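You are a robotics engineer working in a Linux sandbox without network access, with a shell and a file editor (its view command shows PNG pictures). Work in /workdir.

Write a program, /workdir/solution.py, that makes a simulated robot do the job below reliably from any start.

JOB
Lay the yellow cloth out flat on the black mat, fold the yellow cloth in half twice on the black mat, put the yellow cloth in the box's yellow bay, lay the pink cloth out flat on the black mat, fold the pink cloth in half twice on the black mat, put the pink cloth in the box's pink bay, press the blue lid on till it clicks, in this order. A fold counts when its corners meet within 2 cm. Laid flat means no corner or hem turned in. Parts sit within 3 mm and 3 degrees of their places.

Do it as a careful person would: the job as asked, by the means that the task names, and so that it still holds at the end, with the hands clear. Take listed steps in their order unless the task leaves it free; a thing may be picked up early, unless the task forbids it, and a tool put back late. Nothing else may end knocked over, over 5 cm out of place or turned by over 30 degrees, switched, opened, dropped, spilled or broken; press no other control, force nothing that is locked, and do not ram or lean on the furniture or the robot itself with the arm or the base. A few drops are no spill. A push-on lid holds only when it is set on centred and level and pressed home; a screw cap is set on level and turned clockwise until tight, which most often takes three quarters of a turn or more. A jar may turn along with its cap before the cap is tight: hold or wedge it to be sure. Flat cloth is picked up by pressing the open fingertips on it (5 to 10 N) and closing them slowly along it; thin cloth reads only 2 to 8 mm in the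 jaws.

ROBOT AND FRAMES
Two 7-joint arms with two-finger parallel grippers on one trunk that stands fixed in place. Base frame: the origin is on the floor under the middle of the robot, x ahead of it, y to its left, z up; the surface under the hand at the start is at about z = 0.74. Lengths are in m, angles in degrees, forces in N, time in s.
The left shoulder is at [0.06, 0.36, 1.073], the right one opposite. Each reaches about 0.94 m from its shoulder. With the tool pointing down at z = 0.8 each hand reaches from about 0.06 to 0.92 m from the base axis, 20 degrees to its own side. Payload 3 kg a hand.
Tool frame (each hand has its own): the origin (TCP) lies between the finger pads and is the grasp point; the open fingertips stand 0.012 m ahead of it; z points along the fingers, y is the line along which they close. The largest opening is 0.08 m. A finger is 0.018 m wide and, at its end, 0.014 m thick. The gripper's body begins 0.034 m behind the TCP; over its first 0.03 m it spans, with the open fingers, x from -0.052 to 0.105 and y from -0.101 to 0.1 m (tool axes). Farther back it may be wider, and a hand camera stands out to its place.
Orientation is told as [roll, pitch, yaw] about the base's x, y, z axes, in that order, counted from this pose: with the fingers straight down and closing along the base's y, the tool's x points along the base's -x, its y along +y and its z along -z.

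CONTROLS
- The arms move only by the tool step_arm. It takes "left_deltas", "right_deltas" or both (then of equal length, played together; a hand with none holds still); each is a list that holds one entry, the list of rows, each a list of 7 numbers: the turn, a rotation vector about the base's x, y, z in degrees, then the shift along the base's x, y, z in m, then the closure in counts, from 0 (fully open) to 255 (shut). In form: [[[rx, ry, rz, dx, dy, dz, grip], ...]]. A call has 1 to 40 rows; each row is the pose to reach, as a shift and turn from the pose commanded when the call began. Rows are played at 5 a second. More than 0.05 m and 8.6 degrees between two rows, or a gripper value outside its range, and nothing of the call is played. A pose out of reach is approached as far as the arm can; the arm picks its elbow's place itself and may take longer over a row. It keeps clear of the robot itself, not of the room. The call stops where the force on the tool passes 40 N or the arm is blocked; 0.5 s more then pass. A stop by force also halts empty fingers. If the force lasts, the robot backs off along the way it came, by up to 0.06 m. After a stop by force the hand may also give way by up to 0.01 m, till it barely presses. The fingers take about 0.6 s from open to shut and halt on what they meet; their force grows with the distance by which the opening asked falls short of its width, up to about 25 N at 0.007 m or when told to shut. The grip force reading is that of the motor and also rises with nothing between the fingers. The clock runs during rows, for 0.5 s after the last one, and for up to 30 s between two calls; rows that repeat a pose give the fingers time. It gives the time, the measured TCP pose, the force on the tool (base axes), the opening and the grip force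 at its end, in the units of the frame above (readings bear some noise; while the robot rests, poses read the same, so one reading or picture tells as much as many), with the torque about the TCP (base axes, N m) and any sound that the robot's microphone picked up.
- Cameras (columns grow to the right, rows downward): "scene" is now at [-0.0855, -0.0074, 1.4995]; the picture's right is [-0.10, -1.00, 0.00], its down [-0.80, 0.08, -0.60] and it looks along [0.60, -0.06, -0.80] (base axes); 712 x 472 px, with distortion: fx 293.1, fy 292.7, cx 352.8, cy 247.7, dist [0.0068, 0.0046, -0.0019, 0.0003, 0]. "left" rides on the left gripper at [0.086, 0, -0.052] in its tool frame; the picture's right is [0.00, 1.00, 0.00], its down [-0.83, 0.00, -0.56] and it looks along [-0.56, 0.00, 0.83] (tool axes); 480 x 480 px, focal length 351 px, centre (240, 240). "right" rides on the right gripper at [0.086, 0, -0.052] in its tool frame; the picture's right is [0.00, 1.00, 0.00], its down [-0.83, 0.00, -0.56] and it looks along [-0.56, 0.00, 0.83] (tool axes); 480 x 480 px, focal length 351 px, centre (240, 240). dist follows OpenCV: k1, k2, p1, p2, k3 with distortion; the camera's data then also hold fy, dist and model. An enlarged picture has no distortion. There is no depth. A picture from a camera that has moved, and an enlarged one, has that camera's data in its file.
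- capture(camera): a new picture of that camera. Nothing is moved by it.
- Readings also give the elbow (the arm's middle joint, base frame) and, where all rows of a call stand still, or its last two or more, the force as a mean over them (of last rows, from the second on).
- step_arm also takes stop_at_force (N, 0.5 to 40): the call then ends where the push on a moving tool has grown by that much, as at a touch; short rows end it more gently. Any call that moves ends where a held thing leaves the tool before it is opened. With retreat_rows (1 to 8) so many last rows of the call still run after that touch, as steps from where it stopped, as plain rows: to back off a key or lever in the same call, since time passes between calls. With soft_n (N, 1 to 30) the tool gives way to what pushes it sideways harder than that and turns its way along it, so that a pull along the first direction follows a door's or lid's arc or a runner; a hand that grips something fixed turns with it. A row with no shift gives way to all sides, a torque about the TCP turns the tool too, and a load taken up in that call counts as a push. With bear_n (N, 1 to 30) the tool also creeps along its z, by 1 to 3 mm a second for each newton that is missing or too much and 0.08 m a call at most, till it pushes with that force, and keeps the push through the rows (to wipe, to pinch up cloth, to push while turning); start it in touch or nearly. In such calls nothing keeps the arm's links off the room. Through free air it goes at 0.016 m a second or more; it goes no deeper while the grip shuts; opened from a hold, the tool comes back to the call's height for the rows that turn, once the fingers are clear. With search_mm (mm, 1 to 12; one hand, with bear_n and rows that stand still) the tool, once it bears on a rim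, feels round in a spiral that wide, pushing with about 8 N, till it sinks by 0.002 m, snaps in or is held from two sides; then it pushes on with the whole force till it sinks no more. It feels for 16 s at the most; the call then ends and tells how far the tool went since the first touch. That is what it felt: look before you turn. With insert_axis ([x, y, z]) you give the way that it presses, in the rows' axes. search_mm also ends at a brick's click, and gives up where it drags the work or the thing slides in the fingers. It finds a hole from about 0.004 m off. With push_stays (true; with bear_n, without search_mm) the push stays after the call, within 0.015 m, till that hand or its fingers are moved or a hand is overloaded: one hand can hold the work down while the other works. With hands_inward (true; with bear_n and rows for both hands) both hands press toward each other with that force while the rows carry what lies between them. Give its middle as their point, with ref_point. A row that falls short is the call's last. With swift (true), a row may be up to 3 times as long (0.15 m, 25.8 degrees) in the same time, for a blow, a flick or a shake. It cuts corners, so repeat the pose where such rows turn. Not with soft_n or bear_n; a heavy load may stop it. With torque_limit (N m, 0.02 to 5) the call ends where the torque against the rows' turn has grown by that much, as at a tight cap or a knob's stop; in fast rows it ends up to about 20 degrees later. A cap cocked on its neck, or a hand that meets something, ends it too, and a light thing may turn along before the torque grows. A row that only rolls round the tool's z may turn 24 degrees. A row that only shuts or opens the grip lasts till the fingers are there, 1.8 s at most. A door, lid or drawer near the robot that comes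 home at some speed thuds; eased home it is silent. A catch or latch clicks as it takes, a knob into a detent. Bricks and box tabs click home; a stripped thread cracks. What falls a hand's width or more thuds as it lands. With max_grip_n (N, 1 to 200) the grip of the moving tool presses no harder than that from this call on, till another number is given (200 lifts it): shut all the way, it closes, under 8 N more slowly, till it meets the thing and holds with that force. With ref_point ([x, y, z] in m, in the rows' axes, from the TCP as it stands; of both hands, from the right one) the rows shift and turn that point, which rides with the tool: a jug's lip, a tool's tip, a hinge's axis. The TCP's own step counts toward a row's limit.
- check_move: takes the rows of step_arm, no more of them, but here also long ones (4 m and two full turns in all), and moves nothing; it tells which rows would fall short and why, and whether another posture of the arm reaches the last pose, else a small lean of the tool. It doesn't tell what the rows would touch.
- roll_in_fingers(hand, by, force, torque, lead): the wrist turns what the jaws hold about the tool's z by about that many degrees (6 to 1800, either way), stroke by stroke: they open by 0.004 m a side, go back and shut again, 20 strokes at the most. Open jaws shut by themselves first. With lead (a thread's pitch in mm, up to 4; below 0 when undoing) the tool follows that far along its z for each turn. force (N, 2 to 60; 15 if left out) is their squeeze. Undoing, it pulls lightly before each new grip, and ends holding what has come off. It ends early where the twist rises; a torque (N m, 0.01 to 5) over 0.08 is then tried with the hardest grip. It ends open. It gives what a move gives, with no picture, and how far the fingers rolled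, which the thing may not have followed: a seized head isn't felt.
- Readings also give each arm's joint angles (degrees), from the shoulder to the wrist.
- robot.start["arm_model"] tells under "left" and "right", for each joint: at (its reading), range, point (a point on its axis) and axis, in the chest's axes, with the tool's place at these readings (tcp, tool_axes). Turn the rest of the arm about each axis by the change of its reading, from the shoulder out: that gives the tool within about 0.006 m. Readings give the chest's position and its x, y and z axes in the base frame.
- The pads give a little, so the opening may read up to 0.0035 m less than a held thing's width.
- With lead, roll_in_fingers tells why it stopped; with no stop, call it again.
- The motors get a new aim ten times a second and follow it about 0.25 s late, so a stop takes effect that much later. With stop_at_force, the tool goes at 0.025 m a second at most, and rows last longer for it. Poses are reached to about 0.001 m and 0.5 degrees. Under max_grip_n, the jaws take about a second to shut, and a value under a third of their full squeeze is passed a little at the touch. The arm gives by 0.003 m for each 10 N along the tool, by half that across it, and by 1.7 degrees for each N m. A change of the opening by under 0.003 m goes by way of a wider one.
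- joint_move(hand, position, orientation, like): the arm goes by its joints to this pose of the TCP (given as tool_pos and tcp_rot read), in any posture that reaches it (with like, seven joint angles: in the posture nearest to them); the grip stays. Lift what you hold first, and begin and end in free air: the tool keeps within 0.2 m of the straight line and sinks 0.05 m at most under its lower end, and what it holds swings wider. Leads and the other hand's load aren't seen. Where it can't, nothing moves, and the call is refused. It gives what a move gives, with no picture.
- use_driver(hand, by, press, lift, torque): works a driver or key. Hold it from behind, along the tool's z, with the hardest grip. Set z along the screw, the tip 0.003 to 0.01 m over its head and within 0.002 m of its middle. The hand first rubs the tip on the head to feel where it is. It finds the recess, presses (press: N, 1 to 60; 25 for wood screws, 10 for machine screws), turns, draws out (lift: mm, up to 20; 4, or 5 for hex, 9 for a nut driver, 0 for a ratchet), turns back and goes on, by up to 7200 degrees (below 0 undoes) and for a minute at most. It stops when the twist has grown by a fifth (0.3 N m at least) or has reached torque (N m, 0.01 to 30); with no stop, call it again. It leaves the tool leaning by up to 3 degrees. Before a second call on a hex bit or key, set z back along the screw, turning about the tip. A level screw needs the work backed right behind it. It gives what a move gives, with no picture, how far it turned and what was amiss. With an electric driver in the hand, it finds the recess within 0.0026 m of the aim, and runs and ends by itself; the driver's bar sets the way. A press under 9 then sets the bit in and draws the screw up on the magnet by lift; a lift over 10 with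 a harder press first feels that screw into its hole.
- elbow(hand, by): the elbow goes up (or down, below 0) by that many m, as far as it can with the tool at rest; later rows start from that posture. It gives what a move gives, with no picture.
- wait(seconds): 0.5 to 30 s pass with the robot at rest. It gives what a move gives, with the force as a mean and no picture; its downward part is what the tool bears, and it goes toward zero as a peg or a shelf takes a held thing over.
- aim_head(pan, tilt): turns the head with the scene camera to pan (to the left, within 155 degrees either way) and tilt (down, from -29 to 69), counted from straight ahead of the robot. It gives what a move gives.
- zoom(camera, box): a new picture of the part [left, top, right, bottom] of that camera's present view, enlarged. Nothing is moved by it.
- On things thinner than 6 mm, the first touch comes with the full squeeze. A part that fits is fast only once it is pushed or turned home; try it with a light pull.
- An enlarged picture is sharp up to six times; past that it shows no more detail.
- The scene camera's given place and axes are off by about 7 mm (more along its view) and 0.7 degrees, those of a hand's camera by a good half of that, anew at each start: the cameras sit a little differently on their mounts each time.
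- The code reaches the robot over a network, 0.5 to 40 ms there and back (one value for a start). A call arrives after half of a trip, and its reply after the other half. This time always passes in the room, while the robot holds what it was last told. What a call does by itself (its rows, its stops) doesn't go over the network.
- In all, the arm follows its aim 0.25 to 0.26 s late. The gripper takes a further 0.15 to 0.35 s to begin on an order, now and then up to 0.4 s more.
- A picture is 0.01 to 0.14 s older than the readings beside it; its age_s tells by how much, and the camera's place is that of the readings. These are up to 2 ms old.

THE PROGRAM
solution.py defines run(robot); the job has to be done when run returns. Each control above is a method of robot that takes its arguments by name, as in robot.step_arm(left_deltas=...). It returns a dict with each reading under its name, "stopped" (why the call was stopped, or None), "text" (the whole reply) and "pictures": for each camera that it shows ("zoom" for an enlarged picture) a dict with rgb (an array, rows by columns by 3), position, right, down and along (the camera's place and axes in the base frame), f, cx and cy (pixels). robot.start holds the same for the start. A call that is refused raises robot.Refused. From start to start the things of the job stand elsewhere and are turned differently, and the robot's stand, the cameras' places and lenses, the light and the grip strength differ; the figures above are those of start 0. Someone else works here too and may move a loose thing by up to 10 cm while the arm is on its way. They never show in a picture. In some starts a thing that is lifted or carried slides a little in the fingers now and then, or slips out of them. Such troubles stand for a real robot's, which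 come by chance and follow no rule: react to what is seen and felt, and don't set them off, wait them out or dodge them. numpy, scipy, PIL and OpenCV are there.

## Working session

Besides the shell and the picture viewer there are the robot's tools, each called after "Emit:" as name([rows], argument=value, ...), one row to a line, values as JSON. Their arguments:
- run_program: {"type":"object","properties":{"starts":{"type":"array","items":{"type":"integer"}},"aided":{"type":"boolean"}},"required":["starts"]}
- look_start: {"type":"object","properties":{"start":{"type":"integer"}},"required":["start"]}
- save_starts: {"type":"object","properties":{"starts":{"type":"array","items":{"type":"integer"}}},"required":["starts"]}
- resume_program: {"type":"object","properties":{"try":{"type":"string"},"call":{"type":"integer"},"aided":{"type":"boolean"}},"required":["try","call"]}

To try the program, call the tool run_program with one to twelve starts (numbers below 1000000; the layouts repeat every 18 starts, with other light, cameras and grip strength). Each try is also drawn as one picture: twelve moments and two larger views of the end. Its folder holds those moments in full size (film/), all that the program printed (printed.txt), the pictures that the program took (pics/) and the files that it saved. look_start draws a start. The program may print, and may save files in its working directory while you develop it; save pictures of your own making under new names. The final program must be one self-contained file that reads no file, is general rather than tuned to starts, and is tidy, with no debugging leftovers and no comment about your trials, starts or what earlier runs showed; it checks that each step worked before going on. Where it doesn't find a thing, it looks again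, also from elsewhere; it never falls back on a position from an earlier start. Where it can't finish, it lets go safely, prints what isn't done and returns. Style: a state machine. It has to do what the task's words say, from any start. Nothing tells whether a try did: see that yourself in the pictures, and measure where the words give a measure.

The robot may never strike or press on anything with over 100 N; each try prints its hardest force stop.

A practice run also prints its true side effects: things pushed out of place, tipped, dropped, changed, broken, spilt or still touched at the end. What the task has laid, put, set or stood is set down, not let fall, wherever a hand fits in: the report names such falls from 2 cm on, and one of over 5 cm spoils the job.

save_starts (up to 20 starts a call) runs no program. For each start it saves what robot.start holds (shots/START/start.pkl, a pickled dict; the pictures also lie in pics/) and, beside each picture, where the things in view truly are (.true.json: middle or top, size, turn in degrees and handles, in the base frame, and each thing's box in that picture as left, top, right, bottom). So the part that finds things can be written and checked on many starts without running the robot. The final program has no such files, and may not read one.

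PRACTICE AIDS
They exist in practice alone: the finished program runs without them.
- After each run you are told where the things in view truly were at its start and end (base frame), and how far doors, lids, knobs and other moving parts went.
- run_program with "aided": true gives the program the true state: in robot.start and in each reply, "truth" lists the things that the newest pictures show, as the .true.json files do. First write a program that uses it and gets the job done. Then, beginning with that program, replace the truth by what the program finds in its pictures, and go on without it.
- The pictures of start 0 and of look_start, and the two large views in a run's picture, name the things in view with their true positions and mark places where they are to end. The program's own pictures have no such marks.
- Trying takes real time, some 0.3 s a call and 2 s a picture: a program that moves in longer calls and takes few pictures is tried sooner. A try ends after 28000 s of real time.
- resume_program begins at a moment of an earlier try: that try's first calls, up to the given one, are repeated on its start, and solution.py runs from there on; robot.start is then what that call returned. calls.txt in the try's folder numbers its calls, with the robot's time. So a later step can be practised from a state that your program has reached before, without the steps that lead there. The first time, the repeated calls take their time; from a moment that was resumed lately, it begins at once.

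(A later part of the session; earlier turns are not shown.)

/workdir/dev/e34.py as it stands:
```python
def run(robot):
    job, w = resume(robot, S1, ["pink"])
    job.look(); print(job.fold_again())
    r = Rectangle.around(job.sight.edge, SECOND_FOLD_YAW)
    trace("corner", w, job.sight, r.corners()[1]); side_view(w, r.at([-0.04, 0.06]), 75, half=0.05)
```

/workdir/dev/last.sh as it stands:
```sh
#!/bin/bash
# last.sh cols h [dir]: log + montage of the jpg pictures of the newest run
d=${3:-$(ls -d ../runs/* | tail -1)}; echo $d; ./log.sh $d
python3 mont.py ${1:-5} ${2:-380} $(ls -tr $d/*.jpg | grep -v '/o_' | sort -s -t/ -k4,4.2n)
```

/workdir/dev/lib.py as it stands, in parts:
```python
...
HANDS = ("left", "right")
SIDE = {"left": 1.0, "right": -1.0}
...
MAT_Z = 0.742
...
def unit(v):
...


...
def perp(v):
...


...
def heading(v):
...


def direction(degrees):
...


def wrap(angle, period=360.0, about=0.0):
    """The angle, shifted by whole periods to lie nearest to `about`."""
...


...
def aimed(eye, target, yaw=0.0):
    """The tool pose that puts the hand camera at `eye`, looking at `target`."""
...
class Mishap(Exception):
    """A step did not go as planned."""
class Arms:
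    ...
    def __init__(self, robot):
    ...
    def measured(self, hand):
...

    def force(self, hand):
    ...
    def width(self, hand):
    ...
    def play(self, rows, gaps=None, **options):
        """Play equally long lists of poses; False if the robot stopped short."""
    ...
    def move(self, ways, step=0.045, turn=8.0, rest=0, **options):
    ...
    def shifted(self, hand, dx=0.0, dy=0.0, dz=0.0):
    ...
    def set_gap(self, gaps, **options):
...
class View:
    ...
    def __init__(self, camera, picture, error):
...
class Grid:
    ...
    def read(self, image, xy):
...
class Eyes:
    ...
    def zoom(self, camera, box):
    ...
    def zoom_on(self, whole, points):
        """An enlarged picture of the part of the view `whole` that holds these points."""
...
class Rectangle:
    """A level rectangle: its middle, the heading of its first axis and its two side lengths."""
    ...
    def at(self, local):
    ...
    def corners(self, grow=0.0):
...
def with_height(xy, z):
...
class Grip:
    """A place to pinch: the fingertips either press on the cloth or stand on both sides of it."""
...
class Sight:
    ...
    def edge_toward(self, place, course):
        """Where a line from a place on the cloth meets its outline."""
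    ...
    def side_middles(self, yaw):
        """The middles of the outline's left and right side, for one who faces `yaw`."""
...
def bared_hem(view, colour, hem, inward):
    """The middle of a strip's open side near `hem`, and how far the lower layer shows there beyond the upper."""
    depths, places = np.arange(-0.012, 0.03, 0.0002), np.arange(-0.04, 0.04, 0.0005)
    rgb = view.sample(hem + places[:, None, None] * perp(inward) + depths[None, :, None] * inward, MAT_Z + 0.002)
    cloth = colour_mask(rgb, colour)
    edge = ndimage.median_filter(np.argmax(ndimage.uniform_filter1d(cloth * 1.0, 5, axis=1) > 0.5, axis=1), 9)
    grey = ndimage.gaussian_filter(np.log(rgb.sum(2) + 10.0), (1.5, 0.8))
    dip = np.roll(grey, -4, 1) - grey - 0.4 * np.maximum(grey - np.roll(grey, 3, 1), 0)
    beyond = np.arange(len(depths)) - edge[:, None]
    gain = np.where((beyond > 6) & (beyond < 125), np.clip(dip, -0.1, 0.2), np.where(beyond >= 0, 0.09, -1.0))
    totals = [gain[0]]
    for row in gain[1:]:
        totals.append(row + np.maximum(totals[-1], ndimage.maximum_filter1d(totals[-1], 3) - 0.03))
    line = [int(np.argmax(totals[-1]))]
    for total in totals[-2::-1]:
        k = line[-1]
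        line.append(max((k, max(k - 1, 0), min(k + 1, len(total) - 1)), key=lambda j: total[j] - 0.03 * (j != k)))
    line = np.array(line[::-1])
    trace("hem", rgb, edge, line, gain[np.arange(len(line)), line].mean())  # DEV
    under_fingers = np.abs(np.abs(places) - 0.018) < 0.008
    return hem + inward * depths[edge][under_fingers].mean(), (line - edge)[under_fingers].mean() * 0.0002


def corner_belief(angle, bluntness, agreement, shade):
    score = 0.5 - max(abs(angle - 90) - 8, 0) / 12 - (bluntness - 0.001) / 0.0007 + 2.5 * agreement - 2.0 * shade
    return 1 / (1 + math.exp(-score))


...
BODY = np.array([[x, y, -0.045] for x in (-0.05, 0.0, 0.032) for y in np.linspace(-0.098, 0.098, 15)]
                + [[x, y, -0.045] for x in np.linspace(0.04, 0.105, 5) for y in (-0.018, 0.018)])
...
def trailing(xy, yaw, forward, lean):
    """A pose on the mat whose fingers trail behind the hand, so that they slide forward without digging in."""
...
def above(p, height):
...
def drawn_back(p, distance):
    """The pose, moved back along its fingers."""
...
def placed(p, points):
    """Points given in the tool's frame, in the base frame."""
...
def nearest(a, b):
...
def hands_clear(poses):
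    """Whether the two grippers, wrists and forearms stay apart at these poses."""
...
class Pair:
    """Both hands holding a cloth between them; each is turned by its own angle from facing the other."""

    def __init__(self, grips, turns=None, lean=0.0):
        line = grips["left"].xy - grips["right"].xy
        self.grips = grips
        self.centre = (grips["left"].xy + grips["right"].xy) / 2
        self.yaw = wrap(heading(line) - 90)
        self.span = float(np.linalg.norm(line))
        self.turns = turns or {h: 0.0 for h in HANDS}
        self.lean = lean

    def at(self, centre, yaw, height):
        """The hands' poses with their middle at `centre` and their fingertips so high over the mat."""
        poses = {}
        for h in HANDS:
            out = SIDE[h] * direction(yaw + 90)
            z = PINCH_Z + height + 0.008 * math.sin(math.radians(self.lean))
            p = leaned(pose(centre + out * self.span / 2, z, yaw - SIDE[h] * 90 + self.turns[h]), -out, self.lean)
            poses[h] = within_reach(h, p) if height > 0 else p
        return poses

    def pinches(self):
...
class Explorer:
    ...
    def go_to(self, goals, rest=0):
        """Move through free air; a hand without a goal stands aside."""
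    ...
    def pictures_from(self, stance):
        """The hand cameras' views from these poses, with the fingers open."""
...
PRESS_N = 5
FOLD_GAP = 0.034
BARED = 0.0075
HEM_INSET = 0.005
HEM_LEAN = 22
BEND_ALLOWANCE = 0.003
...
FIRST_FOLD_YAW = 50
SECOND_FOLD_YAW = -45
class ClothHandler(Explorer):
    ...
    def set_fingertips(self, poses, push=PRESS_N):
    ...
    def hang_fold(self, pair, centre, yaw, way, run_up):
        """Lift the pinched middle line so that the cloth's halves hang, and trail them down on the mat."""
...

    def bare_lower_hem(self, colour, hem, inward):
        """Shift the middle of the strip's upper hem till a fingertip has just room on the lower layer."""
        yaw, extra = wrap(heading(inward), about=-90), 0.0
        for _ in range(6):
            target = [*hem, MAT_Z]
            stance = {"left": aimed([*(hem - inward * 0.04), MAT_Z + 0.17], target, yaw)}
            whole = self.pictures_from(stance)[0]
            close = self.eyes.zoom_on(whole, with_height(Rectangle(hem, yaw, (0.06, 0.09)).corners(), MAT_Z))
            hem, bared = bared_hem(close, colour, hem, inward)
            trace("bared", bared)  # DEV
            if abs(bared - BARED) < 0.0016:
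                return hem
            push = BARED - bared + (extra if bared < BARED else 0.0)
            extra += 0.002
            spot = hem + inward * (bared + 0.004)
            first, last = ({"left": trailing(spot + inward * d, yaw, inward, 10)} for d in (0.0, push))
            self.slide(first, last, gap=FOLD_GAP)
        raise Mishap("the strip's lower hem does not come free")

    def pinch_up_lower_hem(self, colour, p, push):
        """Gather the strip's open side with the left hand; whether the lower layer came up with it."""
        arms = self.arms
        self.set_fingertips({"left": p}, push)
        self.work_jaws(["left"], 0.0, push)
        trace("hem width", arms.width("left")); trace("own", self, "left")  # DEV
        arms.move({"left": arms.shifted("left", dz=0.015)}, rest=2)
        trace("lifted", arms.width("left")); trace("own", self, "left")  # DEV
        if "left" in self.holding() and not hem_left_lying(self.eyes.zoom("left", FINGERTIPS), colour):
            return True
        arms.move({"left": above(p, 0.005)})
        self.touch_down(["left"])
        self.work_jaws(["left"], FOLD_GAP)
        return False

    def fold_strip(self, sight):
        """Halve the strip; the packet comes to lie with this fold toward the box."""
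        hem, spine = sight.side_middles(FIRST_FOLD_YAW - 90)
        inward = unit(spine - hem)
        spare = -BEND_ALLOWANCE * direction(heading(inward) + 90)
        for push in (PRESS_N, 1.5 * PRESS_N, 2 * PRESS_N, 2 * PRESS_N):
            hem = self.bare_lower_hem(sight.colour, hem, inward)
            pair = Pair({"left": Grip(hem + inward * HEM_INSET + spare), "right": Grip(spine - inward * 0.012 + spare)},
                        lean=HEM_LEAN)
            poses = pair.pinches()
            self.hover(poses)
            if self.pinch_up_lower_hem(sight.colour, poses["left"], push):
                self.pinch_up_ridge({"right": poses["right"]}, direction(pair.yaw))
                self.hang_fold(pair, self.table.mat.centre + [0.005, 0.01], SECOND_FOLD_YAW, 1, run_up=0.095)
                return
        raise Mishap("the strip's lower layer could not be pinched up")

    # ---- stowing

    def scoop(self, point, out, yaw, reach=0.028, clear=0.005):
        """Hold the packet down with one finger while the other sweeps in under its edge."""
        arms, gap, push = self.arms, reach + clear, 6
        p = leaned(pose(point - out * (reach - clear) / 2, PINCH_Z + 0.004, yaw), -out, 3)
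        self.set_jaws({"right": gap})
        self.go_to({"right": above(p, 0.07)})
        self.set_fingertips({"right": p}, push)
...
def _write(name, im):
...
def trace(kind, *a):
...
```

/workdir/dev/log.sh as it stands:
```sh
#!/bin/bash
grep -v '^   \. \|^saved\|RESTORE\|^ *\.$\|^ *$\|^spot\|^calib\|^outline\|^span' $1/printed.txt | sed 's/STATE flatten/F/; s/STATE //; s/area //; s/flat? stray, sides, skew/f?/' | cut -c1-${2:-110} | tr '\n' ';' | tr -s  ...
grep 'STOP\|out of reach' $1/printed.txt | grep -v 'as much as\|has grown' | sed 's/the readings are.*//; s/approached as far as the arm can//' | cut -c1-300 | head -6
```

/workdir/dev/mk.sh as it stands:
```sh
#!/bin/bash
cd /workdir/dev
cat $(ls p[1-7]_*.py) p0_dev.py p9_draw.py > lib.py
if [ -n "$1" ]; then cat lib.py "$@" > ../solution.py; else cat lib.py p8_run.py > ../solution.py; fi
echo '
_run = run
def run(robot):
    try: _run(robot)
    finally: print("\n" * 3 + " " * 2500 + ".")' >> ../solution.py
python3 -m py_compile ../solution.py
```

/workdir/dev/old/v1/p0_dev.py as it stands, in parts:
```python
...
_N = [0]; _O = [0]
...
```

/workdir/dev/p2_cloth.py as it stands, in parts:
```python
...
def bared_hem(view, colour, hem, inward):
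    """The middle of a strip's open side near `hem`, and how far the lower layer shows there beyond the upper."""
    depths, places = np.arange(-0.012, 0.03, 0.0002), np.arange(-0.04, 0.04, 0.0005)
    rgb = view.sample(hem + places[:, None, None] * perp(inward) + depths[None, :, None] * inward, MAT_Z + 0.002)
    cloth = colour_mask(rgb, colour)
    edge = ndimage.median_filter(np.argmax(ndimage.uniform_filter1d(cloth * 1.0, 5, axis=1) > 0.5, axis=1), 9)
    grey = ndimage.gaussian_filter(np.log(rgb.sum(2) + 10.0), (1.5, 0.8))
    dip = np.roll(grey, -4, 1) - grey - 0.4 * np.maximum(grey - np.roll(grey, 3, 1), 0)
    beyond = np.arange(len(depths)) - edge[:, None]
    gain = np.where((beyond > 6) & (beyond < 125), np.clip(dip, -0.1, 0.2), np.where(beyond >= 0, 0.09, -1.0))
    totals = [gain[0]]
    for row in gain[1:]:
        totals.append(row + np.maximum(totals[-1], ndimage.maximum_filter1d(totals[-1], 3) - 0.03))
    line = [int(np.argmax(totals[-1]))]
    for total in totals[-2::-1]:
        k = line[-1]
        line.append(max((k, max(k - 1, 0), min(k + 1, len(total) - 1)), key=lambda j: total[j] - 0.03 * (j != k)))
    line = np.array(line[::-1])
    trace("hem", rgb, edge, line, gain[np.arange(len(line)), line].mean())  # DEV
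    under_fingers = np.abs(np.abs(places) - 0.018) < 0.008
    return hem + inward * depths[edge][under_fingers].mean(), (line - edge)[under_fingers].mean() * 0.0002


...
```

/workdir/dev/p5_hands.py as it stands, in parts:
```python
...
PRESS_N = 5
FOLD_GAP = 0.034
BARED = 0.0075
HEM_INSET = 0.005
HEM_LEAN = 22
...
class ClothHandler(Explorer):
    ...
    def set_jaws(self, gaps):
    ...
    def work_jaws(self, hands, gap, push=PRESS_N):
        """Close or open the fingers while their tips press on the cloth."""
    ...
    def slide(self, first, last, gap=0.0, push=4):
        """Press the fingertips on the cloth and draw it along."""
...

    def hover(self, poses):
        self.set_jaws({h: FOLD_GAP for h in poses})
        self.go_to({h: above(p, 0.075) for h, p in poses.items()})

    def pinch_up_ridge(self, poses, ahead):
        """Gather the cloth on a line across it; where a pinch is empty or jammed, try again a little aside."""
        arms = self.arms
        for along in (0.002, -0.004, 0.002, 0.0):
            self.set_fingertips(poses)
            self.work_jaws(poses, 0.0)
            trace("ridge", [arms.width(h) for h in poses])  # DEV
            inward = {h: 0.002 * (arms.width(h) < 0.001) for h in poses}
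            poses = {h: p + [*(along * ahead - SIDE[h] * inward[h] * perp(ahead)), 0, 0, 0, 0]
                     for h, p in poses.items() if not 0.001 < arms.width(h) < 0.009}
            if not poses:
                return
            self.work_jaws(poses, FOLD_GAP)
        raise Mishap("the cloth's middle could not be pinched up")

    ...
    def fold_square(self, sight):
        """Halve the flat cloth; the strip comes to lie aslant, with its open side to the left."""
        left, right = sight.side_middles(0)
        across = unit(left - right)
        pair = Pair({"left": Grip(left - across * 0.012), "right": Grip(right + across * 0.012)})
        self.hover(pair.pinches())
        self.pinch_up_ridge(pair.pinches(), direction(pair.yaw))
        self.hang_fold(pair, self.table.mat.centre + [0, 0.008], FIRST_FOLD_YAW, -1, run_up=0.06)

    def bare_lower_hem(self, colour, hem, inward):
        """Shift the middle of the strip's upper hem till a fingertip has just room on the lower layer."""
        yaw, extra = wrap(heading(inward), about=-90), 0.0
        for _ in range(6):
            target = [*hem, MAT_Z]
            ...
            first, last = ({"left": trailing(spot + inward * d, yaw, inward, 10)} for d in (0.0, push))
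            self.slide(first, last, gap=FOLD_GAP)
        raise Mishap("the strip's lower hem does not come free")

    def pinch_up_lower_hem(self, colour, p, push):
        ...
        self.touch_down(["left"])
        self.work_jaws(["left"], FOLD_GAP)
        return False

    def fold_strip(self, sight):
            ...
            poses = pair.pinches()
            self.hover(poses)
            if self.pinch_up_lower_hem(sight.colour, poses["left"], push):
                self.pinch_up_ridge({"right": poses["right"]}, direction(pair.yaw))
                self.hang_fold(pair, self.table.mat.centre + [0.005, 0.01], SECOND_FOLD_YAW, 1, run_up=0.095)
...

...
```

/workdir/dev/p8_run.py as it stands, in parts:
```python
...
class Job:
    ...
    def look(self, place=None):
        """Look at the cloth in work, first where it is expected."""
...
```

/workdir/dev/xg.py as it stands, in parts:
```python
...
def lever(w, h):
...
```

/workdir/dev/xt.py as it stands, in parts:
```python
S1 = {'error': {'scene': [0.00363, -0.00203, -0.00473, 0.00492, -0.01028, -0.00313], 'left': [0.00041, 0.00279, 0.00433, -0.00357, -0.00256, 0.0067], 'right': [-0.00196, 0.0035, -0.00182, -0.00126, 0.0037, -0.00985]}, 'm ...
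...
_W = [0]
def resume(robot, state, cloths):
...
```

```bash
cd /workdir/dev; grep -v '^   \. \|^ *$' ../runs/062_start1/printed.txt | cut -c1-120
```

```text
saved 01_sight real 8
   area 0.0318 [0.2585 0.1265] yaw -40 fill 0.973 at [0.538 0.074]
bared 0.0081
air [-0.01, -0.01, -0.01] [ 0.3 -0.5 -0.1]
air [-0.02, 0.02, 0.05] [ 0.   0.4 -0.4]
air [-0.03, -0.05, 0.03] [-0.2  0.4 -0.3]
set lever -0.1 [-2.2  3.4 10. ] z 0.7582 tilt 0.00 [0.5741 0.1206]
soft lever -5.5 [1.  2.4 8.3] z 0.7582 tilt 0.09 [0.574  0.1206]
soft lever -3.8 [0.  3.5 8.2] z 0.7582 tilt 0.09 [0.5737 0.1204]
set lever 5.6 [-3.7  2.3  9.5] z 0.7579 tilt -0.09 [0.5726 0.1188]
servo lever 9.9 [-2.1  3.2  7.1] z 0.7580 tilt -0.09 [0.5725 0.1187]
servo lever 5.1 [-3.5  1.8 10.2] z 0.7579 tilt -0.09 [0.5725 0.1188]
servo lever 6.2 [-1.   2.3  7. ] z 0.7580 tilt -0.09 [0.5725 0.1187]
servo lever 7.1 [-2.2  2.9  7.1] z 0.7580 tilt -0.09 [0.5725 0.1187]
servo lever -12.7 [ 0.2 -1.   5.9] z 0.7583 tilt 0.19 [0.573  0.1182]
servo lever -11.7 [ 0.1 -0.5  8.5] z 0.7582 tilt 0.19 [0.573  0.1182]
closed lever -1.7 [-0.1 -0.6  8.8] z 0.7583 tilt 0.37 [0.5732 0.1179]
0.0041
0.0041
                                                                                                                        
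```

```bash
cd /workdir/dev; cat > e40.py <<'E'
def run(robot):
    job, w = resume(robot, S1, ["pink"]); arms = w.arms
    variants = [(0.034, 5, 9), (0.034, 9, 16), (0.034, 5, 200), (0.056, 5, 9)]
    n = 0
    for rnd in range(3):
        s = job.look(); left, right = s.side_middles(0); across = unit(left - right); ahead = -perp(across)
        for off in ((-0.08, 0.0, 0.08), (-0.04, 0.04), (-0.08, 0.0, 0.08))[rnd]:
            gap, push, grip = variants[n % 4]; n += 1
            c = s.centre + ahead * off
            ends = {h: np.mean([s.edge_toward(c + ahead * d, SIDE[h] * across) for d in (-gap / 2 - 0.007, gap / 2 + 0.007)], 0) for h in HANDS}
            poses = Pair({h: Grip(ends[h] - SIDE[h] * across * 0.005) for h in HANDS}, lean=22).pinches()
            arms.set_gap({h: gap for h in HANDS}, max_grip_n=200)
            if arms.aim["left"][2] > 0.83: w.go_to({h: above(p, 0.04) for h, p in poses.items()})
            w.set_fingertips(poses, push); lv = [round(1000 * lever(w, h)) for h in HANDS]
            for _ in range(3):
                if arms.play({h: [arms.aim[h]] for h in HANDS}, {h: [0.0] for h in HANDS}, bear_n=push, max_grip_n=grip): break
            print("T", gap, push, grip, off, "lever", lv, "w", [arms.width(h) for h in HANDS])
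            for _ in range(3):
                if arms.play({h: [arms.aim[h]] for h in HANDS}, {h: [gap + 0.004] for h in HANDS}, bear_n=6, max_grip_n=200): break
            arms.move({h: drawn_back(arms.aim[h], 0.03) for h in HANDS})
E
./mk.sh p8_run.py xt.py xg.py e40.py
```

```text
(no output)
```

Emit:
resume_program(try="031_start1", call=231)

```text
start 1: the program ran to its end; ended at 379 s after 92 calls; force stops 10, the hardest at 40 N; side effects: none; picture: runs/063_start1/film.png
truly, at the start (base frame, m): yellow cloth middle [0.449, 0.402, 0.761]; black mat top [0.545, 0.07, 0.742], turned -90.0 degrees; box's yellow bay top [0.467, -0.205, 0.744], turned -90.0 degrees; pink cloth middle [0.72, 0.404, 0.755]; box's pink bay top [0.642, -0.205, 0.744], turned -90.0 degrees; blue lid middle [0.555, -0.412, 0.757], turned -93.0 degrees; grey wipe box middle [0.555, -0.205, 0.76], turned -90.0 degrees; folded work t-shirt middle [0.575, 0.728, 0.769], turned -89.0 degrees; folded work t-shirt middle [0.571, 0.718, 0.749], turned -91.0 degrees
truly, at the end (base frame, m): yellow cloth middle [0.449, 0.402, 0.761]; black mat top [0.545, 0.07, 0.742], turned -90.0 degrees; box's yellow bay top [0.468, -0.205, 0.744], turned -90.0 degrees; pink cloth middle [0.557, 0.069, 0.746]; box's pink bay top [0.643, -0.204, 0.744], turned -90.0 degrees; blue lid middle [0.555, -0.412, 0.757], turned -93.0 degrees; grey wipe box middle [0.555, -0.204, 0.76], turned -90.0 degrees
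                                                                                                                                                                                                                                                                                                                                                                                                                                                                                                                                                                                                                                                                                                                                                                                                                                                                                                                                                                                                                                                                                                                                                                                                                                                                                                                                                                                                                                                                                                                                                                                                                                                                                                                                                                                                                                                                                                                                                                                                                                                                                                                                                                                                                                                                                                                                                                                                                                                                                                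                                                                                                  .
```

```bash
cd /workdir/dev; grep -v '^   \. \|^ *$' ../runs/063_start1/printed.txt | cut -c1-120
```

```text
saved 01_sight real 6
   area 0.0646 [0.2581 0.2556] yaw 1 fill 0.980 at [0.562 0.068]
T 0.034 5 9 -0.08 lever [3, -9] w [0.0023, 0.0]
T 0.034 9 16 0.0 lever [6, 19] w [0.0025, 0.0022]
T 0.034 5 200 0.08 lever [5, 29] w [0.0019, 0.0019]
saved 02_sight real 72
   area 0.0576 [0.2319 0.2559] yaw 3 fill 0.971 at [0.554 0.071]
T 0.056 5 9 -0.04 lever [-26, -16] w [0.0024, 0.0036]
T 0.034 5 9 0.04 lever [39, -7] w [0.0024, 0.0027]
saved 03_sight real 117
   area 0.0535 [0.2225 0.2553] yaw 4 fill 0.943 at [0.551 0.069]
T 0.034 9 16 -0.08 lever [-43, 65] w [0.0001, 0.0022]
T 0.034 5 200 0.0 lever [32, 6] w [0.0016, 0.0024]
T 0.056 5 9 0.08 lever [31, -15] w [0.0024, 0.0001]
                                                                                                                        
```

```bash
cd /workdir/dev; python3 mont.py 6 330 ../runs/062_start1/*own*.jpg ../runs/060_start1/01_own05l.jpg ../runs/048_start1/*own*l.jpg; grep 'STOP' ../runs/063_start1/printed.txt | cut -c100-260 | head -3; sed -n '/^bared 0.0081/,/^lifted/p' ../runs/060_start1/printed.txt | cut -c1-90,150-230
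```

```text
8] [0, -22, 91] F[0, 0, 1] w0.0241 g3 {'bear_n': 6, 'max_grip_n': 200} STOP:stopped in row 1 (left hand): the force on the tool passed its limit at 40 N (the rea
8] [0, -22, 91] F[-1, 0, 1] w0.0340 g0 {'bear_n': 9} STOP:stopped in row 3 (left hand): the force on the tool passed its limit at 40 N (the readings are from aft
8] [0, -22, 91] F[0, -1, 1] w0.0340 g0 {'bear_n': 9} STOP:stopped in row 3 (left hand): the force on the tool passed its limit at 40 N (the readings are from aft
bared 0.0081
   . t=329.5 r94 L [0.562, 0.105, 0.831] [0, 21, -130] F[1, 0, 0] w0.0344 g0 R [0.451, -0. 200} 
   . t=331.4 r95 L [0.571, 0.119, 0.831] [0, -22, -130] F[-1, 0, 0] w0.0344 g0 R [0.503, 0True} 
   . t=332.7 r97 L [0.572, 0.122, 0.758] [0, -22, -130] F[-2, 0, 3] w0.0344 g0 R [0.504, 0
   . t=333.8 r99 L [0.572, 0.122, 0.758] [0, -22, -130] F[1, 2, 5] w0.0344 g0 R [0.504, 0.5} 
   . t=339.3 r110 L [0.572, 0.121, 0.758] [0, -22, -130] F[0, 1, 5] w0.0002 g5 R [0.504, 0: 5, 'max_grip_n': 9.0} 
hem width 0.0002
   . t=340.4 r112 L [0.571, 0.121, 0.771] [0, -22, -130] F[0, 0, -1] w0.0002 g5 R [0.504, 
lifted 0.0002
```

View /workdir/dev/m.png

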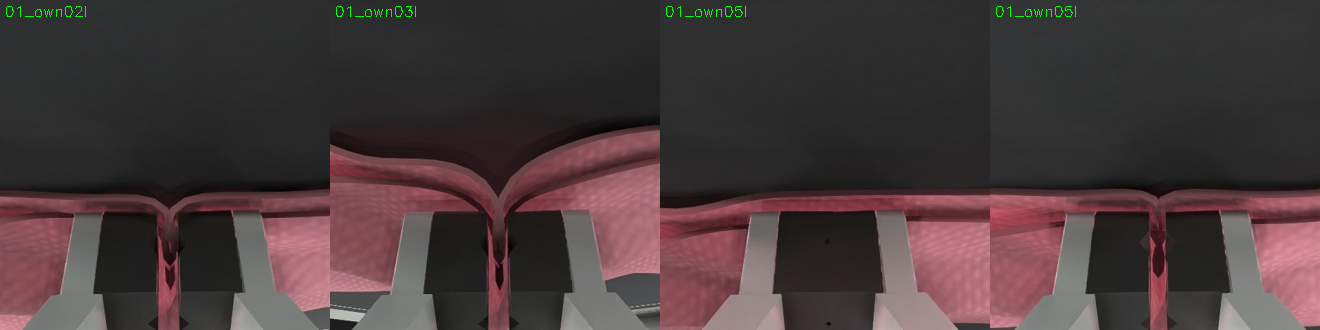

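```bash
cd /workdir/dev; python3 - <<'E'
s = open('p5_hands.py').read()
s = s.replace('''    def hover(self, poses):
        self.set_jaws({h: FOLD_GAP for h in poses})''', '''    def hover(self, poses, gap):
        self.set_jaws({h: gap for h in poses})''')
s = s.replace('def pinch_up_ridge(self, poses, ahead):', 'def pinch_up_ridge(self, poses, gap, ahead):').replace('self.work_jaws(poses, FOLD_GAP)', 'self.work_jaws(poses, gap)')
s = s.replace('self.hover(pair.pinches())', 'self.hover(pair.pinches(), FOLD_GAP)').replace('self.pinch_up_ridge(pair.pinches(), direction', 'self.pinch_up_ridge(pair.pinches(), FOLD_GAP, direction')
s = s.replace('self.hover(poses)', 'self.hover(poses, HEM_GAP)').replace('{"right": poses["right"]}, direction', '{"right": poses["right"]}, HEM_GAP, direction')
s = s.replace('self.work_jaws(["left"], FOLD_GAP)', 'self.work_jaws(["left"], HEM_GAP)').replace('self.slide(first, last, gap=FOLD_GAP)', 'self.slide(first, last, gap=HEM_GAP)')
s = s.replace('FOLD_GAP = 0.034\n', 'FOLD_GAP = 0.034\nHEM_GAP = 0.05\n')
open('p5_hands.py', 'w').write(s)
s = open('p2_cloth.py').read()
s = s.replace("np.abs(np.abs(places) - 0.018) < 0.008", "np.abs(np.abs(places) - 0.027) < 0.01")
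open('p2_cloth.py', 'w').write(s)
E
./mk.sh p8_run.py xt.py e34.py
```

```text
(no output)
```

Emit:
resume_program(try="060_start1", call=294)

```text
start 1: the program ran to its end; ended at 384 s after 50 calls; force stops 0; side effects: none; picture: runs/064_start1/film.png
truly, at the start (base frame, m): yellow cloth middle [0.449, 0.402, 0.761]; black mat top [0.545, 0.07, 0.742], turned -90.0 degrees; box's yellow bay top [0.467, -0.205, 0.744], turned -90.0 degrees; pink cloth middle [0.72, 0.404, 0.755]; box's pink bay top [0.642, -0.205, 0.744], turned -90.0 degrees; blue lid middle [0.555, -0.412, 0.757], turned -93.0 degrees; grey wipe box middle [0.555, -0.205, 0.76], turned -90.0 degrees; folded work t-shirt middle [0.575, 0.728, 0.769], turned -89.0 degrees; folded work t-shirt middle [0.571, 0.718, 0.749], turned -91.0 degrees
truly, at the end (base frame, m): yellow cloth middle [0.449, 0.402, 0.761]; black mat top [0.545, 0.07, 0.742], turned -90.0 degrees; box's yellow bay top [0.467, -0.205, 0.744], turned -90.0 degrees; pink cloth middle [0.529, 0.062, 0.751]; box's pink bay top [0.642, -0.205, 0.744], turned -90.0 degrees; blue lid middle [0.555, -0.412, 0.757], turned -93.0 degrees; ring nut middle [0.49, -0.625, 0.744], turned -90.0 degrees; yellow knob middle [0.565, -0.615, 0.749], turned -160.0 degrees; thumb nut middle [0.425, -0.66, 0.746], turned -90.0 degrees; ring nut middle [0.49, -0.672, 0.744], turned -90.0 degrees; blue knob middle [0.565, -0.667, 0.749], turned -110.0 degrees; thumb nut middle [0.425, -0.72, 0.746], turned -90.0 degrees; ring nut middle [0.49, -0.719, 0.744], turned -90.0 degrees; red knob middle [0.565, -0.719, 0.749], turned -50.0 degrees; grey wipe box middle [0.555, -0.205, 0.76], turned -90.0 degrees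; ring nut middle [0.49, -0.766, 0.744], turned -90.0 degrees
                                                                                                                                                                                                                                                                                                                                                                                                                                                                                                                                                                                                                                                                                                                                                                                                                                                                                                                                                                                                                                                                                                                                                                                                                                                                                                                                                                                                                                                                                                                                                                                                                                                                                                                                                                                                                                                                                                                                                                                                                                                                                                                                                                                                                                                                                                                                                                                                                                  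                                                                                                                                                                .
```

```bash
cd /workdir/dev; ./last.sh 5 330
```

```text
../runs/064_start1
 0.0318 [0.2582 0.1265] yaw -40 fill 0.973 at [0.538 0.074];bared 0.008;hem width 0.0027;lifted 0.0025;cusp 0.0375;ridge [0.0093];ridge [0.0086]; 0.0179 [0.1692 0.1424] yaw -40 fill 0.742 at [0.522 0.067];flatten;
```

View /workdir/dev/m.png

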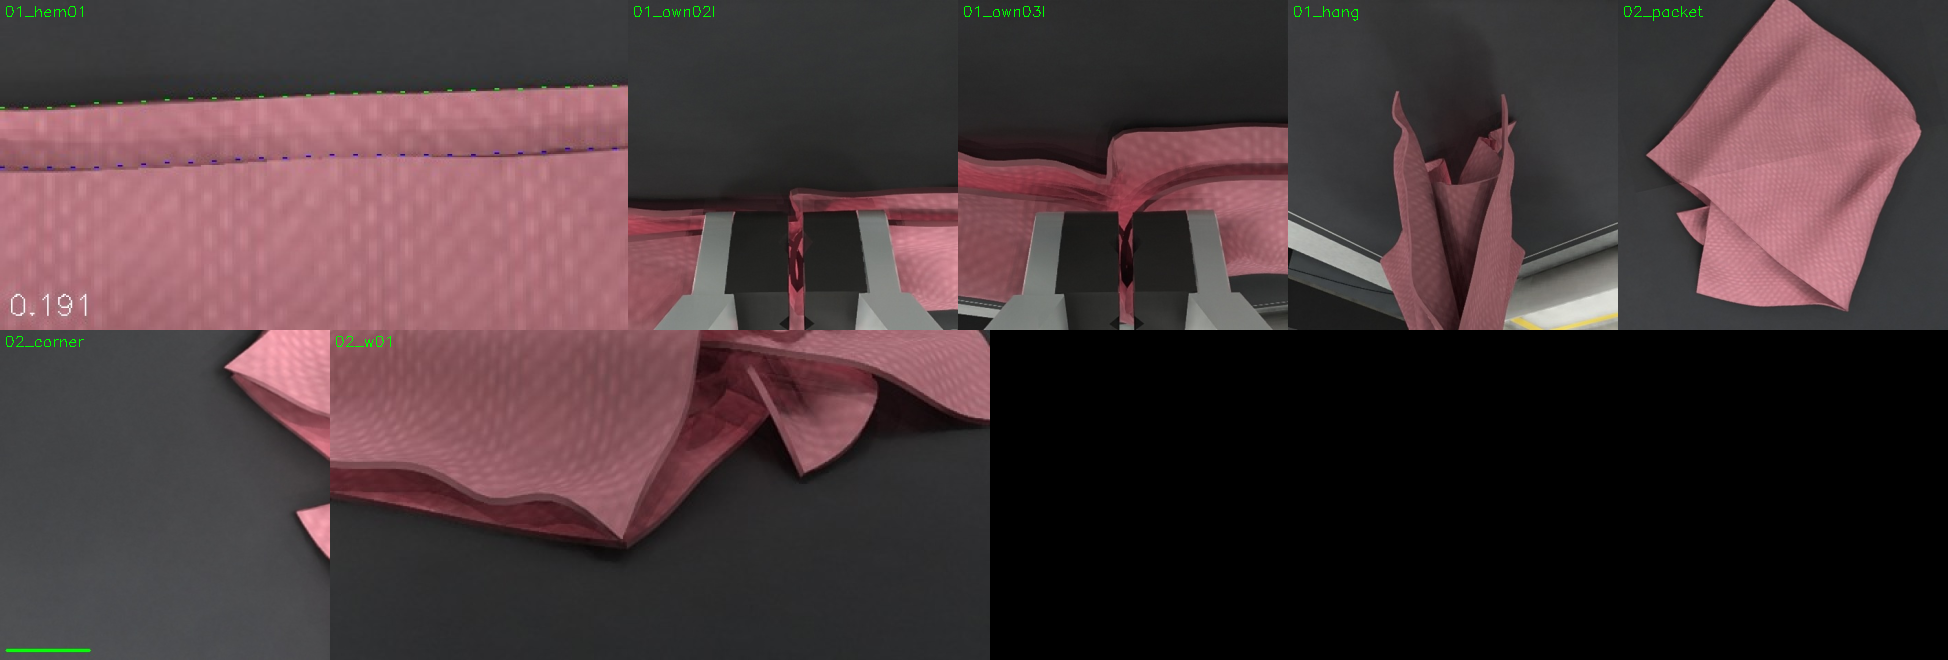

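```bash
cd /workdir/dev; grep 'bear_n' ../runs/056_start1/printed.txt | head -3 | cut -c1-170; cat > e39.py <<'E'
def run(robot):
    job, w = resume(robot, S1, ["pink"]); arms = w.arms; h = "left"
    s = job.look()
    hem, spine = s.side_middles(FIRST_FOLD_YAW - 90); inward = unit(spine - hem); along = perp(inward)
    hem = w.bare_lower_hem("pink", hem, inward)
    def pic():
        v = w.eyes.zoom(h, [80, 190, 400, 510 - 30][:3] + [480]); _W[0] += 1
        v = w.eyes.zoom(h, [70, 140, 410, 480]); _write("%02d_w%02d" % (_N[0], _W[0]), v.rgb[180:330])
    for inset in (0.005, 0.008, 0.011, -0.006):
        p = Pair({"left": Grip(hem + inward * inset - 0.003 * along), "right": Grip(spine)}, lean=22).pinches()["left"]
        if inset == 0.005: w.hover({h: p}, 0.05)
        arms.move({h: [above(p, d) for d in (0.02, 0.01, 0.005)]}, rest=2)
        try:
            for k in range(3):
                arms.play({h: [arms.aim[h]] * 3}, bear_n=5, insert_axis=[0, 0, -1])
                if arms.force(h)[2] > 2: break
        except robot.Refused as e:
            print(e); w.set_fingertips({h: p})
        m = arms.measured(h); print(inset, "z", m[2], "in %.4f" % ((m[:2] - p[:2]) @ inward), "F", arms.force(h), "lever %.0f" % (1000 * lever(w, h))); pic()
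        arms.move({h: arms.shifted(h, dz=0.02)})
E
./mk.sh p8_run.py xt.py xg.py e39.py
```

```text
   . t=278.6 r18 L [0.56, 0.181, 0.756] [0, 0, -89] F[0, 0, 4] w0.0340 g0 R [0.563, -0.048, 0.756] [0, 0, 91] F[-3, -1, 7] w0.0335 g0 {'bear_n': 5} 
   . t=282.7 r27 L [0.56, 0.181, 0.756] [0, 0, -89] F[-1, 1, 6] w0.0026 g20 R [0.563, -0.047, 0.756] [0, 0, 91] F[-2, -2, 6] w0.0024 g11 {'bear_n': 5, 'max_grip_n': 9} 
   . t=308.9 r72 L [0.574, 0.121, 0.758] [0, 10, -129] F[-1, 1, 4] w0.0336 g0 R [0.45, -0.481, 1.079] [0, 0, 0] F[0, 0, 0] w0.0802 g0 {'bear_n': 4} 
```

Emit:
resume_program(try="060_start1", call=294)

```text
start 1: the program ran to its end; ended at 354 s after 36 calls; force stops 0; side effects: none; picture: runs/065_start1/film.png
truly, at the start (base frame, m): yellow cloth middle [0.449, 0.402, 0.761]; black mat top [0.545, 0.07, 0.742], turned -90.0 degrees; box's yellow bay top [0.467, -0.205, 0.744], turned -90.0 degrees; pink cloth middle [0.72, 0.404, 0.755]; box's pink bay top [0.642, -0.205, 0.744], turned -90.0 degrees; blue lid middle [0.555, -0.412, 0.757], turned -93.0 degrees; grey wipe box middle [0.555, -0.205, 0.76], turned -90.0 degrees; folded work t-shirt middle [0.575, 0.728, 0.769], turned -89.0 degrees; folded work t-shirt middle [0.571, 0.718, 0.749], turned -91.0 degrees
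truly, at the end (base frame, m): yellow cloth middle [0.449, 0.402, 0.761]; black mat top [0.545, 0.07, 0.742], turned -90.0 degrees; box's yellow bay top [0.467, -0.205, 0.744], turned -90.0 degrees; pink cloth middle [0.54, 0.074, 0.745]; box's pink bay top [0.642, -0.205, 0.744], turned -90.0 degrees; blue lid middle [0.555, -0.412, 0.757], turned -93.0 degrees; grey wipe box middle [0.555, -0.205, 0.76], turned -90.0 degrees; ring nut middle [0.49, -0.625, 0.744], turned -90.0 degrees; yellow knob middle [0.565, -0.615, 0.749], turned -160.0 degrees; thumb nut middle [0.425, -0.66, 0.746], turned -90.0 degrees; ring nut middle [0.49, -0.672, 0.744], turned -90.0 degrees; blue knob middle [0.565, -0.667, 0.749], turned -110.0 degrees; thumb nut middle [0.425, -0.72, 0.746], turned -90.0 degrees; ring nut middle [0.49, -0.719, 0.744], turned -90.0 degrees; red knob middle [0.565, -0.719, 0.749], turned -50.0 degrees; ring nut middle [0.49, -0.766, 0.744], turned -90.0 degrees
                                                                                                                                                                                                                                                                                                                                                                                                                                                                                                                                                                                                                                                                                                                                                                                                                                                                                                                                                                                                                                                                                                                                                                                                                                                                                                                                                                                                                                                             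                                                                                                                                                                                                                                                                                                                                                                                                                                                                                                                                                                                                                                                                                                                                                                                                                                                                                                                                                                                                                                                                                                                                     .
```

```bash
cd /workdir/dev; ./log.sh ../runs/065_start1 200; python3 mont.py 2 300 ../runs/065_start1/*_w*.jpg
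```

```text
 0.0318 [0.2581 0.1264] yaw -40 fill 0.974 at [0.538 0.074];bared 0.008;0.005 z 0.7582 in -0.0008 F [-3.2 1.2 8.2] lever 3;0.008 z 0.7587 in 0.0005 F [0. 0.5 5.9] lever -16;0.011 z 0.759 in 0.0001 F [0.2 0.6 5.8] lever -1;-0.006 z 0.7567 in 0.0013 F [-2.7 -0.9 4.4] lever 7;
```

View /workdir/dev/m.png

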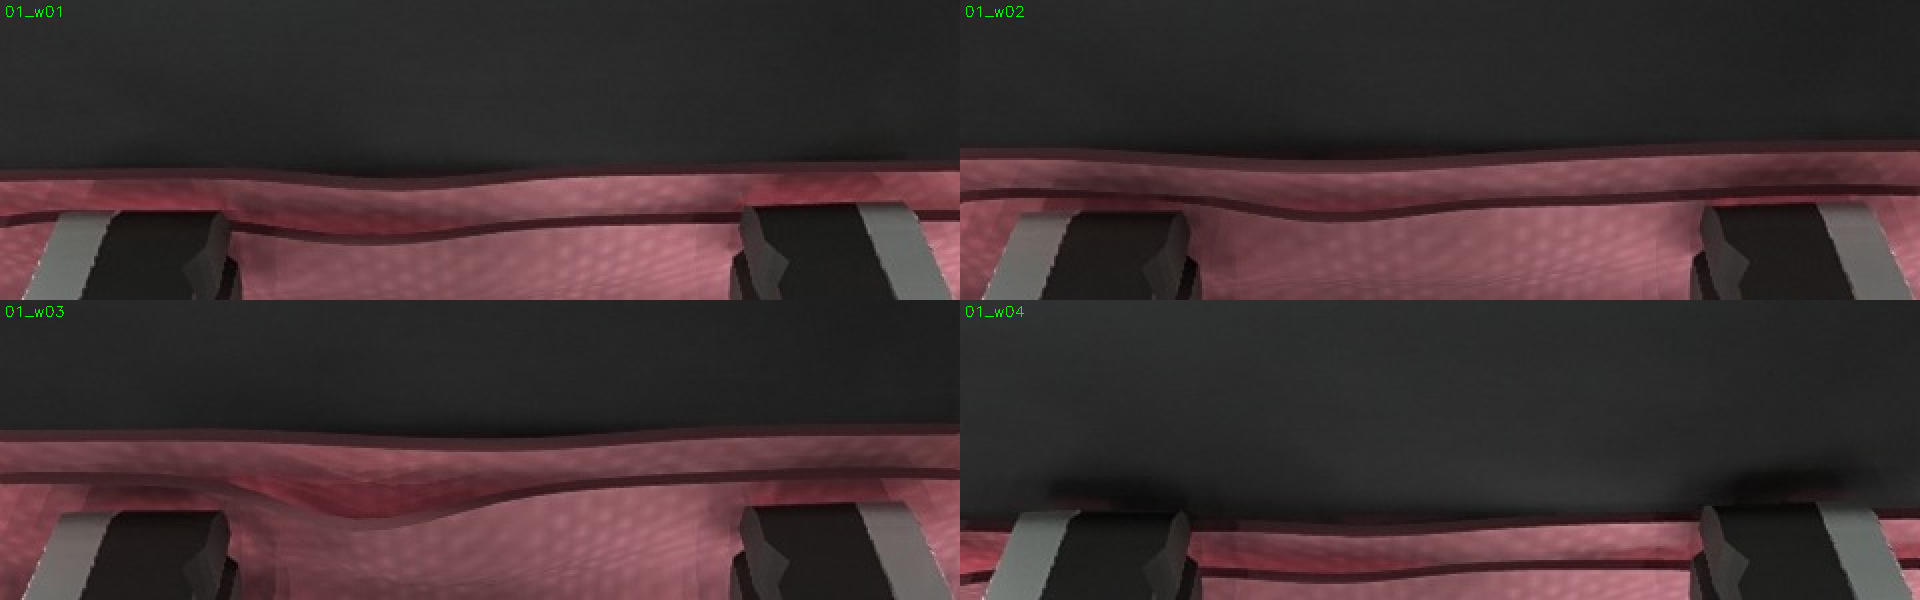

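```bash
cd /workdir/dev; python3 - <<'E'
s = open('p2_cloth.py').read()
a = s.index('    under_fingers = np.abs(np.abs(places)'); b = s.index('def corner_belief')
s = s[:a] + '''    ends = [hem + side * 0.022 * perp(inward) + inward * depths[line][np.abs(places - side * 0.022) < 0.012].mean()
            for side in (-1, 1)]
    bared = min((line - edge)[np.abs(places - side * 0.022) < 0.012].mean() for side in (-1, 1)) * 0.0002
    return (ends[0] + ends[1]) / 2, -perp(unit(ends[1] - ends[0])), bared


''' + s[b:]
s = s.replace('"""The middle of a strip\'s open side near `hem`, and how far the lower layer shows there beyond the upper."""', '"""The middle of a strip\'s upper hem near `hem`, the way inward from it, and how far the lower hem juts out."""')
open('p2_cloth.py', 'w').write(s)

s = open('p4_plan.py').read()
s = s.replace('def __init__(self, grips, turns=None, lean=0.0):', 'def __init__(self, grips, turns=None, leans=None):')
s = s.replace('        self.lean = lean\n', '        self.leans = leans or {h: 0.0 for h in HANDS}\n')
s = s.replace('math.radians(self.lean))', 'math.radians(self.leans[h]))').replace('-out, self.lean)', '-out, self.leans[h])')
open('p4_plan.py', 'w').write(s)

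s = open('p5_hands.py').read()
a = s.index('    def bare_lower_hem'); b = s.index('    def pinch_up_lower_hem')
s = s[:a] + '''    def bare_lower_hem(self, colour, hem, inward):
        """Shift the middle of the strip's upper hem till the fingertips have just room on the lower layer."""
        yaw, extra = wrap(heading(inward), about=-90), 0.0
        for _ in range(6):
            whole = self.pictures_from({"left": aimed([*(hem - inward * 0.04), MAT_Z + 0.17], [*hem, MAT_Z], yaw)})[0]
            close = self.eyes.zoom_on(whole, with_height(Rectangle(hem, yaw, (0.06, 0.09)).corners(), MAT_Z))
            upper, square, bared = bared_hem(close, colour, hem, inward)
            hem = upper - inward * bared
            trace("bared", bared, round(wrap(heading(square) - yaw), 1))  # DEV
            if BARED[0] < bared < BARED[1]:
                return upper, square
            push = np.mean(BARED) - bared + (extra if bared < BARED[0] else 0.0)
            extra += 0.0015
            first, last = ({"left": trailing(upper + inward * (0.004 + d), yaw, inward, 10)} for d in (0.0, push))
            self.slide(first, last, gap=FOLD_GAP)
        raise Mishap("the strip's lower hem does not come free")

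''' + s[b:]
a = s.index('    def fold_strip'); b = s.index('    # ---- stowing')
s = s[:a] + '''    def fold_strip(self, sight):
        """Halve the strip; the packet comes to lie with this fold toward the box."""
        hem, spine = sight.side_middles(FIRST_FOLD_YAW - 90)
        inward = unit(spine - hem)
        spare = -BEND_ALLOWANCE * perp(inward)
        for push in (PRESS_N, 1.5 * PRESS_N, 1.5 * PRESS_N, 1.5 * PRESS_N):
            upper, square = self.bare_lower_hem(sight.colour, hem + spare, inward)
            pair = Pair({"left": Grip(upper - square * HEM_CLEARANCE), "right": Grip(spine - inward * 0.012 + spare)},
                        {"left": wrap(heading(square) - heading(inward)), "right": 0.0}, {"left": 0.0, "right": SPINE_LEAN})
            poses = pair.pinches()
            self.hover(poses, FOLD_GAP)
            if self.pinch_up_lower_hem(sight.colour, poses["left"], push):
                self.pinch_up_ridge({"right": poses["right"]}, FOLD_GAP, direction(pair.yaw))
                self.hang_fold(pair, self.table.mat.centre + [0.005, 0.01], SECOND_FOLD_YAW, 1, run_up=0.095)
                return
        raise Mishap("the strip's lower layer could not be pinched up")

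''' + s[b:]
s = s.replace('self.work_jaws(["left"], HEM_GAP)', 'self.work_jaws(["left"], FOLD_GAP)')
s = s.replace('HEM_GAP = 0.05\n', '').replace('BARED = 0.0075', 'BARED = (0.0068, 0.0105)').replace('HEM_INSET = 0.005', 'HEM_CLEARANCE = 0.0105').replace('HEM_LEAN = 22', 'SPINE_LEAN = 22')
open('p5_hands.py', 'w').write(s)
E
./mk.sh p8_run.py xt.py e34.py; python3 - <<'E'
from lib import *
for lean in (0, 10, 22):
    pair = Pair({"left": Grip(np.array([0.55, 0.06])), "right": Grip(np.array([0.55, -0.06]))}, None, {"left": 0, "right": lean})
    print(lean, [hands_clear(pair.at(pair.centre, y, 0.0)) for y in (-45, -40, 0)], nearest(*(placed(pair.pinches()[h], BODY)[:, :2] for h in HANDS)))
E
```

```text
0 [False, False, False] 0.01999999999999995
10 [True, True, True] 0.028573780344401417
22 [True, True, True] 0.04049810397537662
```

Emit:
resume_program(try="060_start1", call=294)

```text
start 1: the program crashed; ended at 433 s after 104 calls; force stops 0; side effects: wipe pink is still touched; picture: runs/066_start1/film.png
truly, at the start (base frame, m): yellow cloth middle [0.449, 0.402, 0.761]; black mat top [0.545, 0.07, 0.742], turned -90.0 degrees; box's yellow bay top [0.467, -0.205, 0.744], turned -90.0 degrees; pink cloth middle [0.72, 0.404, 0.755]; box's pink bay top [0.642, -0.205, 0.744], turned -90.0 degrees; blue lid middle [0.555, -0.412, 0.757], turned -93.0 degrees; grey wipe box middle [0.555, -0.205, 0.76], turned -90.0 degrees; folded work t-shirt middle [0.575, 0.728, 0.769], turned -89.0 degrees; folded work t-shirt middle [0.571, 0.718, 0.749], turned -91.0 degrees
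truly, at the end (base frame, m): yellow cloth middle [0.449, 0.402, 0.761]; black mat top [0.545, 0.07, 0.742], turned -90.0 degrees; box's yellow bay top [0.467, -0.205, 0.744], turned -90.0 degrees; pink cloth middle [0.539, 0.075, 0.745]; box's pink bay top [0.642, -0.205, 0.744], turned -90.0 degrees; blue lid middle [0.555, -0.412, 0.757], turned -93.0 degrees; grey wipe box middle [0.555, -0.205, 0.76], turned -90.0 degrees
                                                                                                                                                                                                                                                                                                                                                                                                                                                                                                                                                                                                                                                                                                                                                                                                                                                                                                                                                                                                                                                                                                                                                                                                                                                                                                                                                                                                                                                                                                                                                                                                                                                                                                                                                                                                          .
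Traceback (most recent call last):
  File "solution.py", line 1995, in run
    try: _run(robot)
         ~~~~^^^^^^^
  File "solution.py", line 1989, in run
    job.look(); print(job.fold_again())
                      ~~~~~~~~~~~~~~^^
  File "solution.py", line 1908, in fold_again
    self.worker.fold_strip(self.sight)
    ~~~~~~~~~~~~~~~~~~~~~~^^^^^^^^^^^^
  File "solution.py", line 1524, in fold_strip
    raise Mishap("the strip's lower layer could not be pinched up")
<run_path>.Mishap: the strip's lower layer could not be pinched up
```

```bash
cd /workdir/dev; ./last.sh 5 330
```

```text
../runs/066_start1
```

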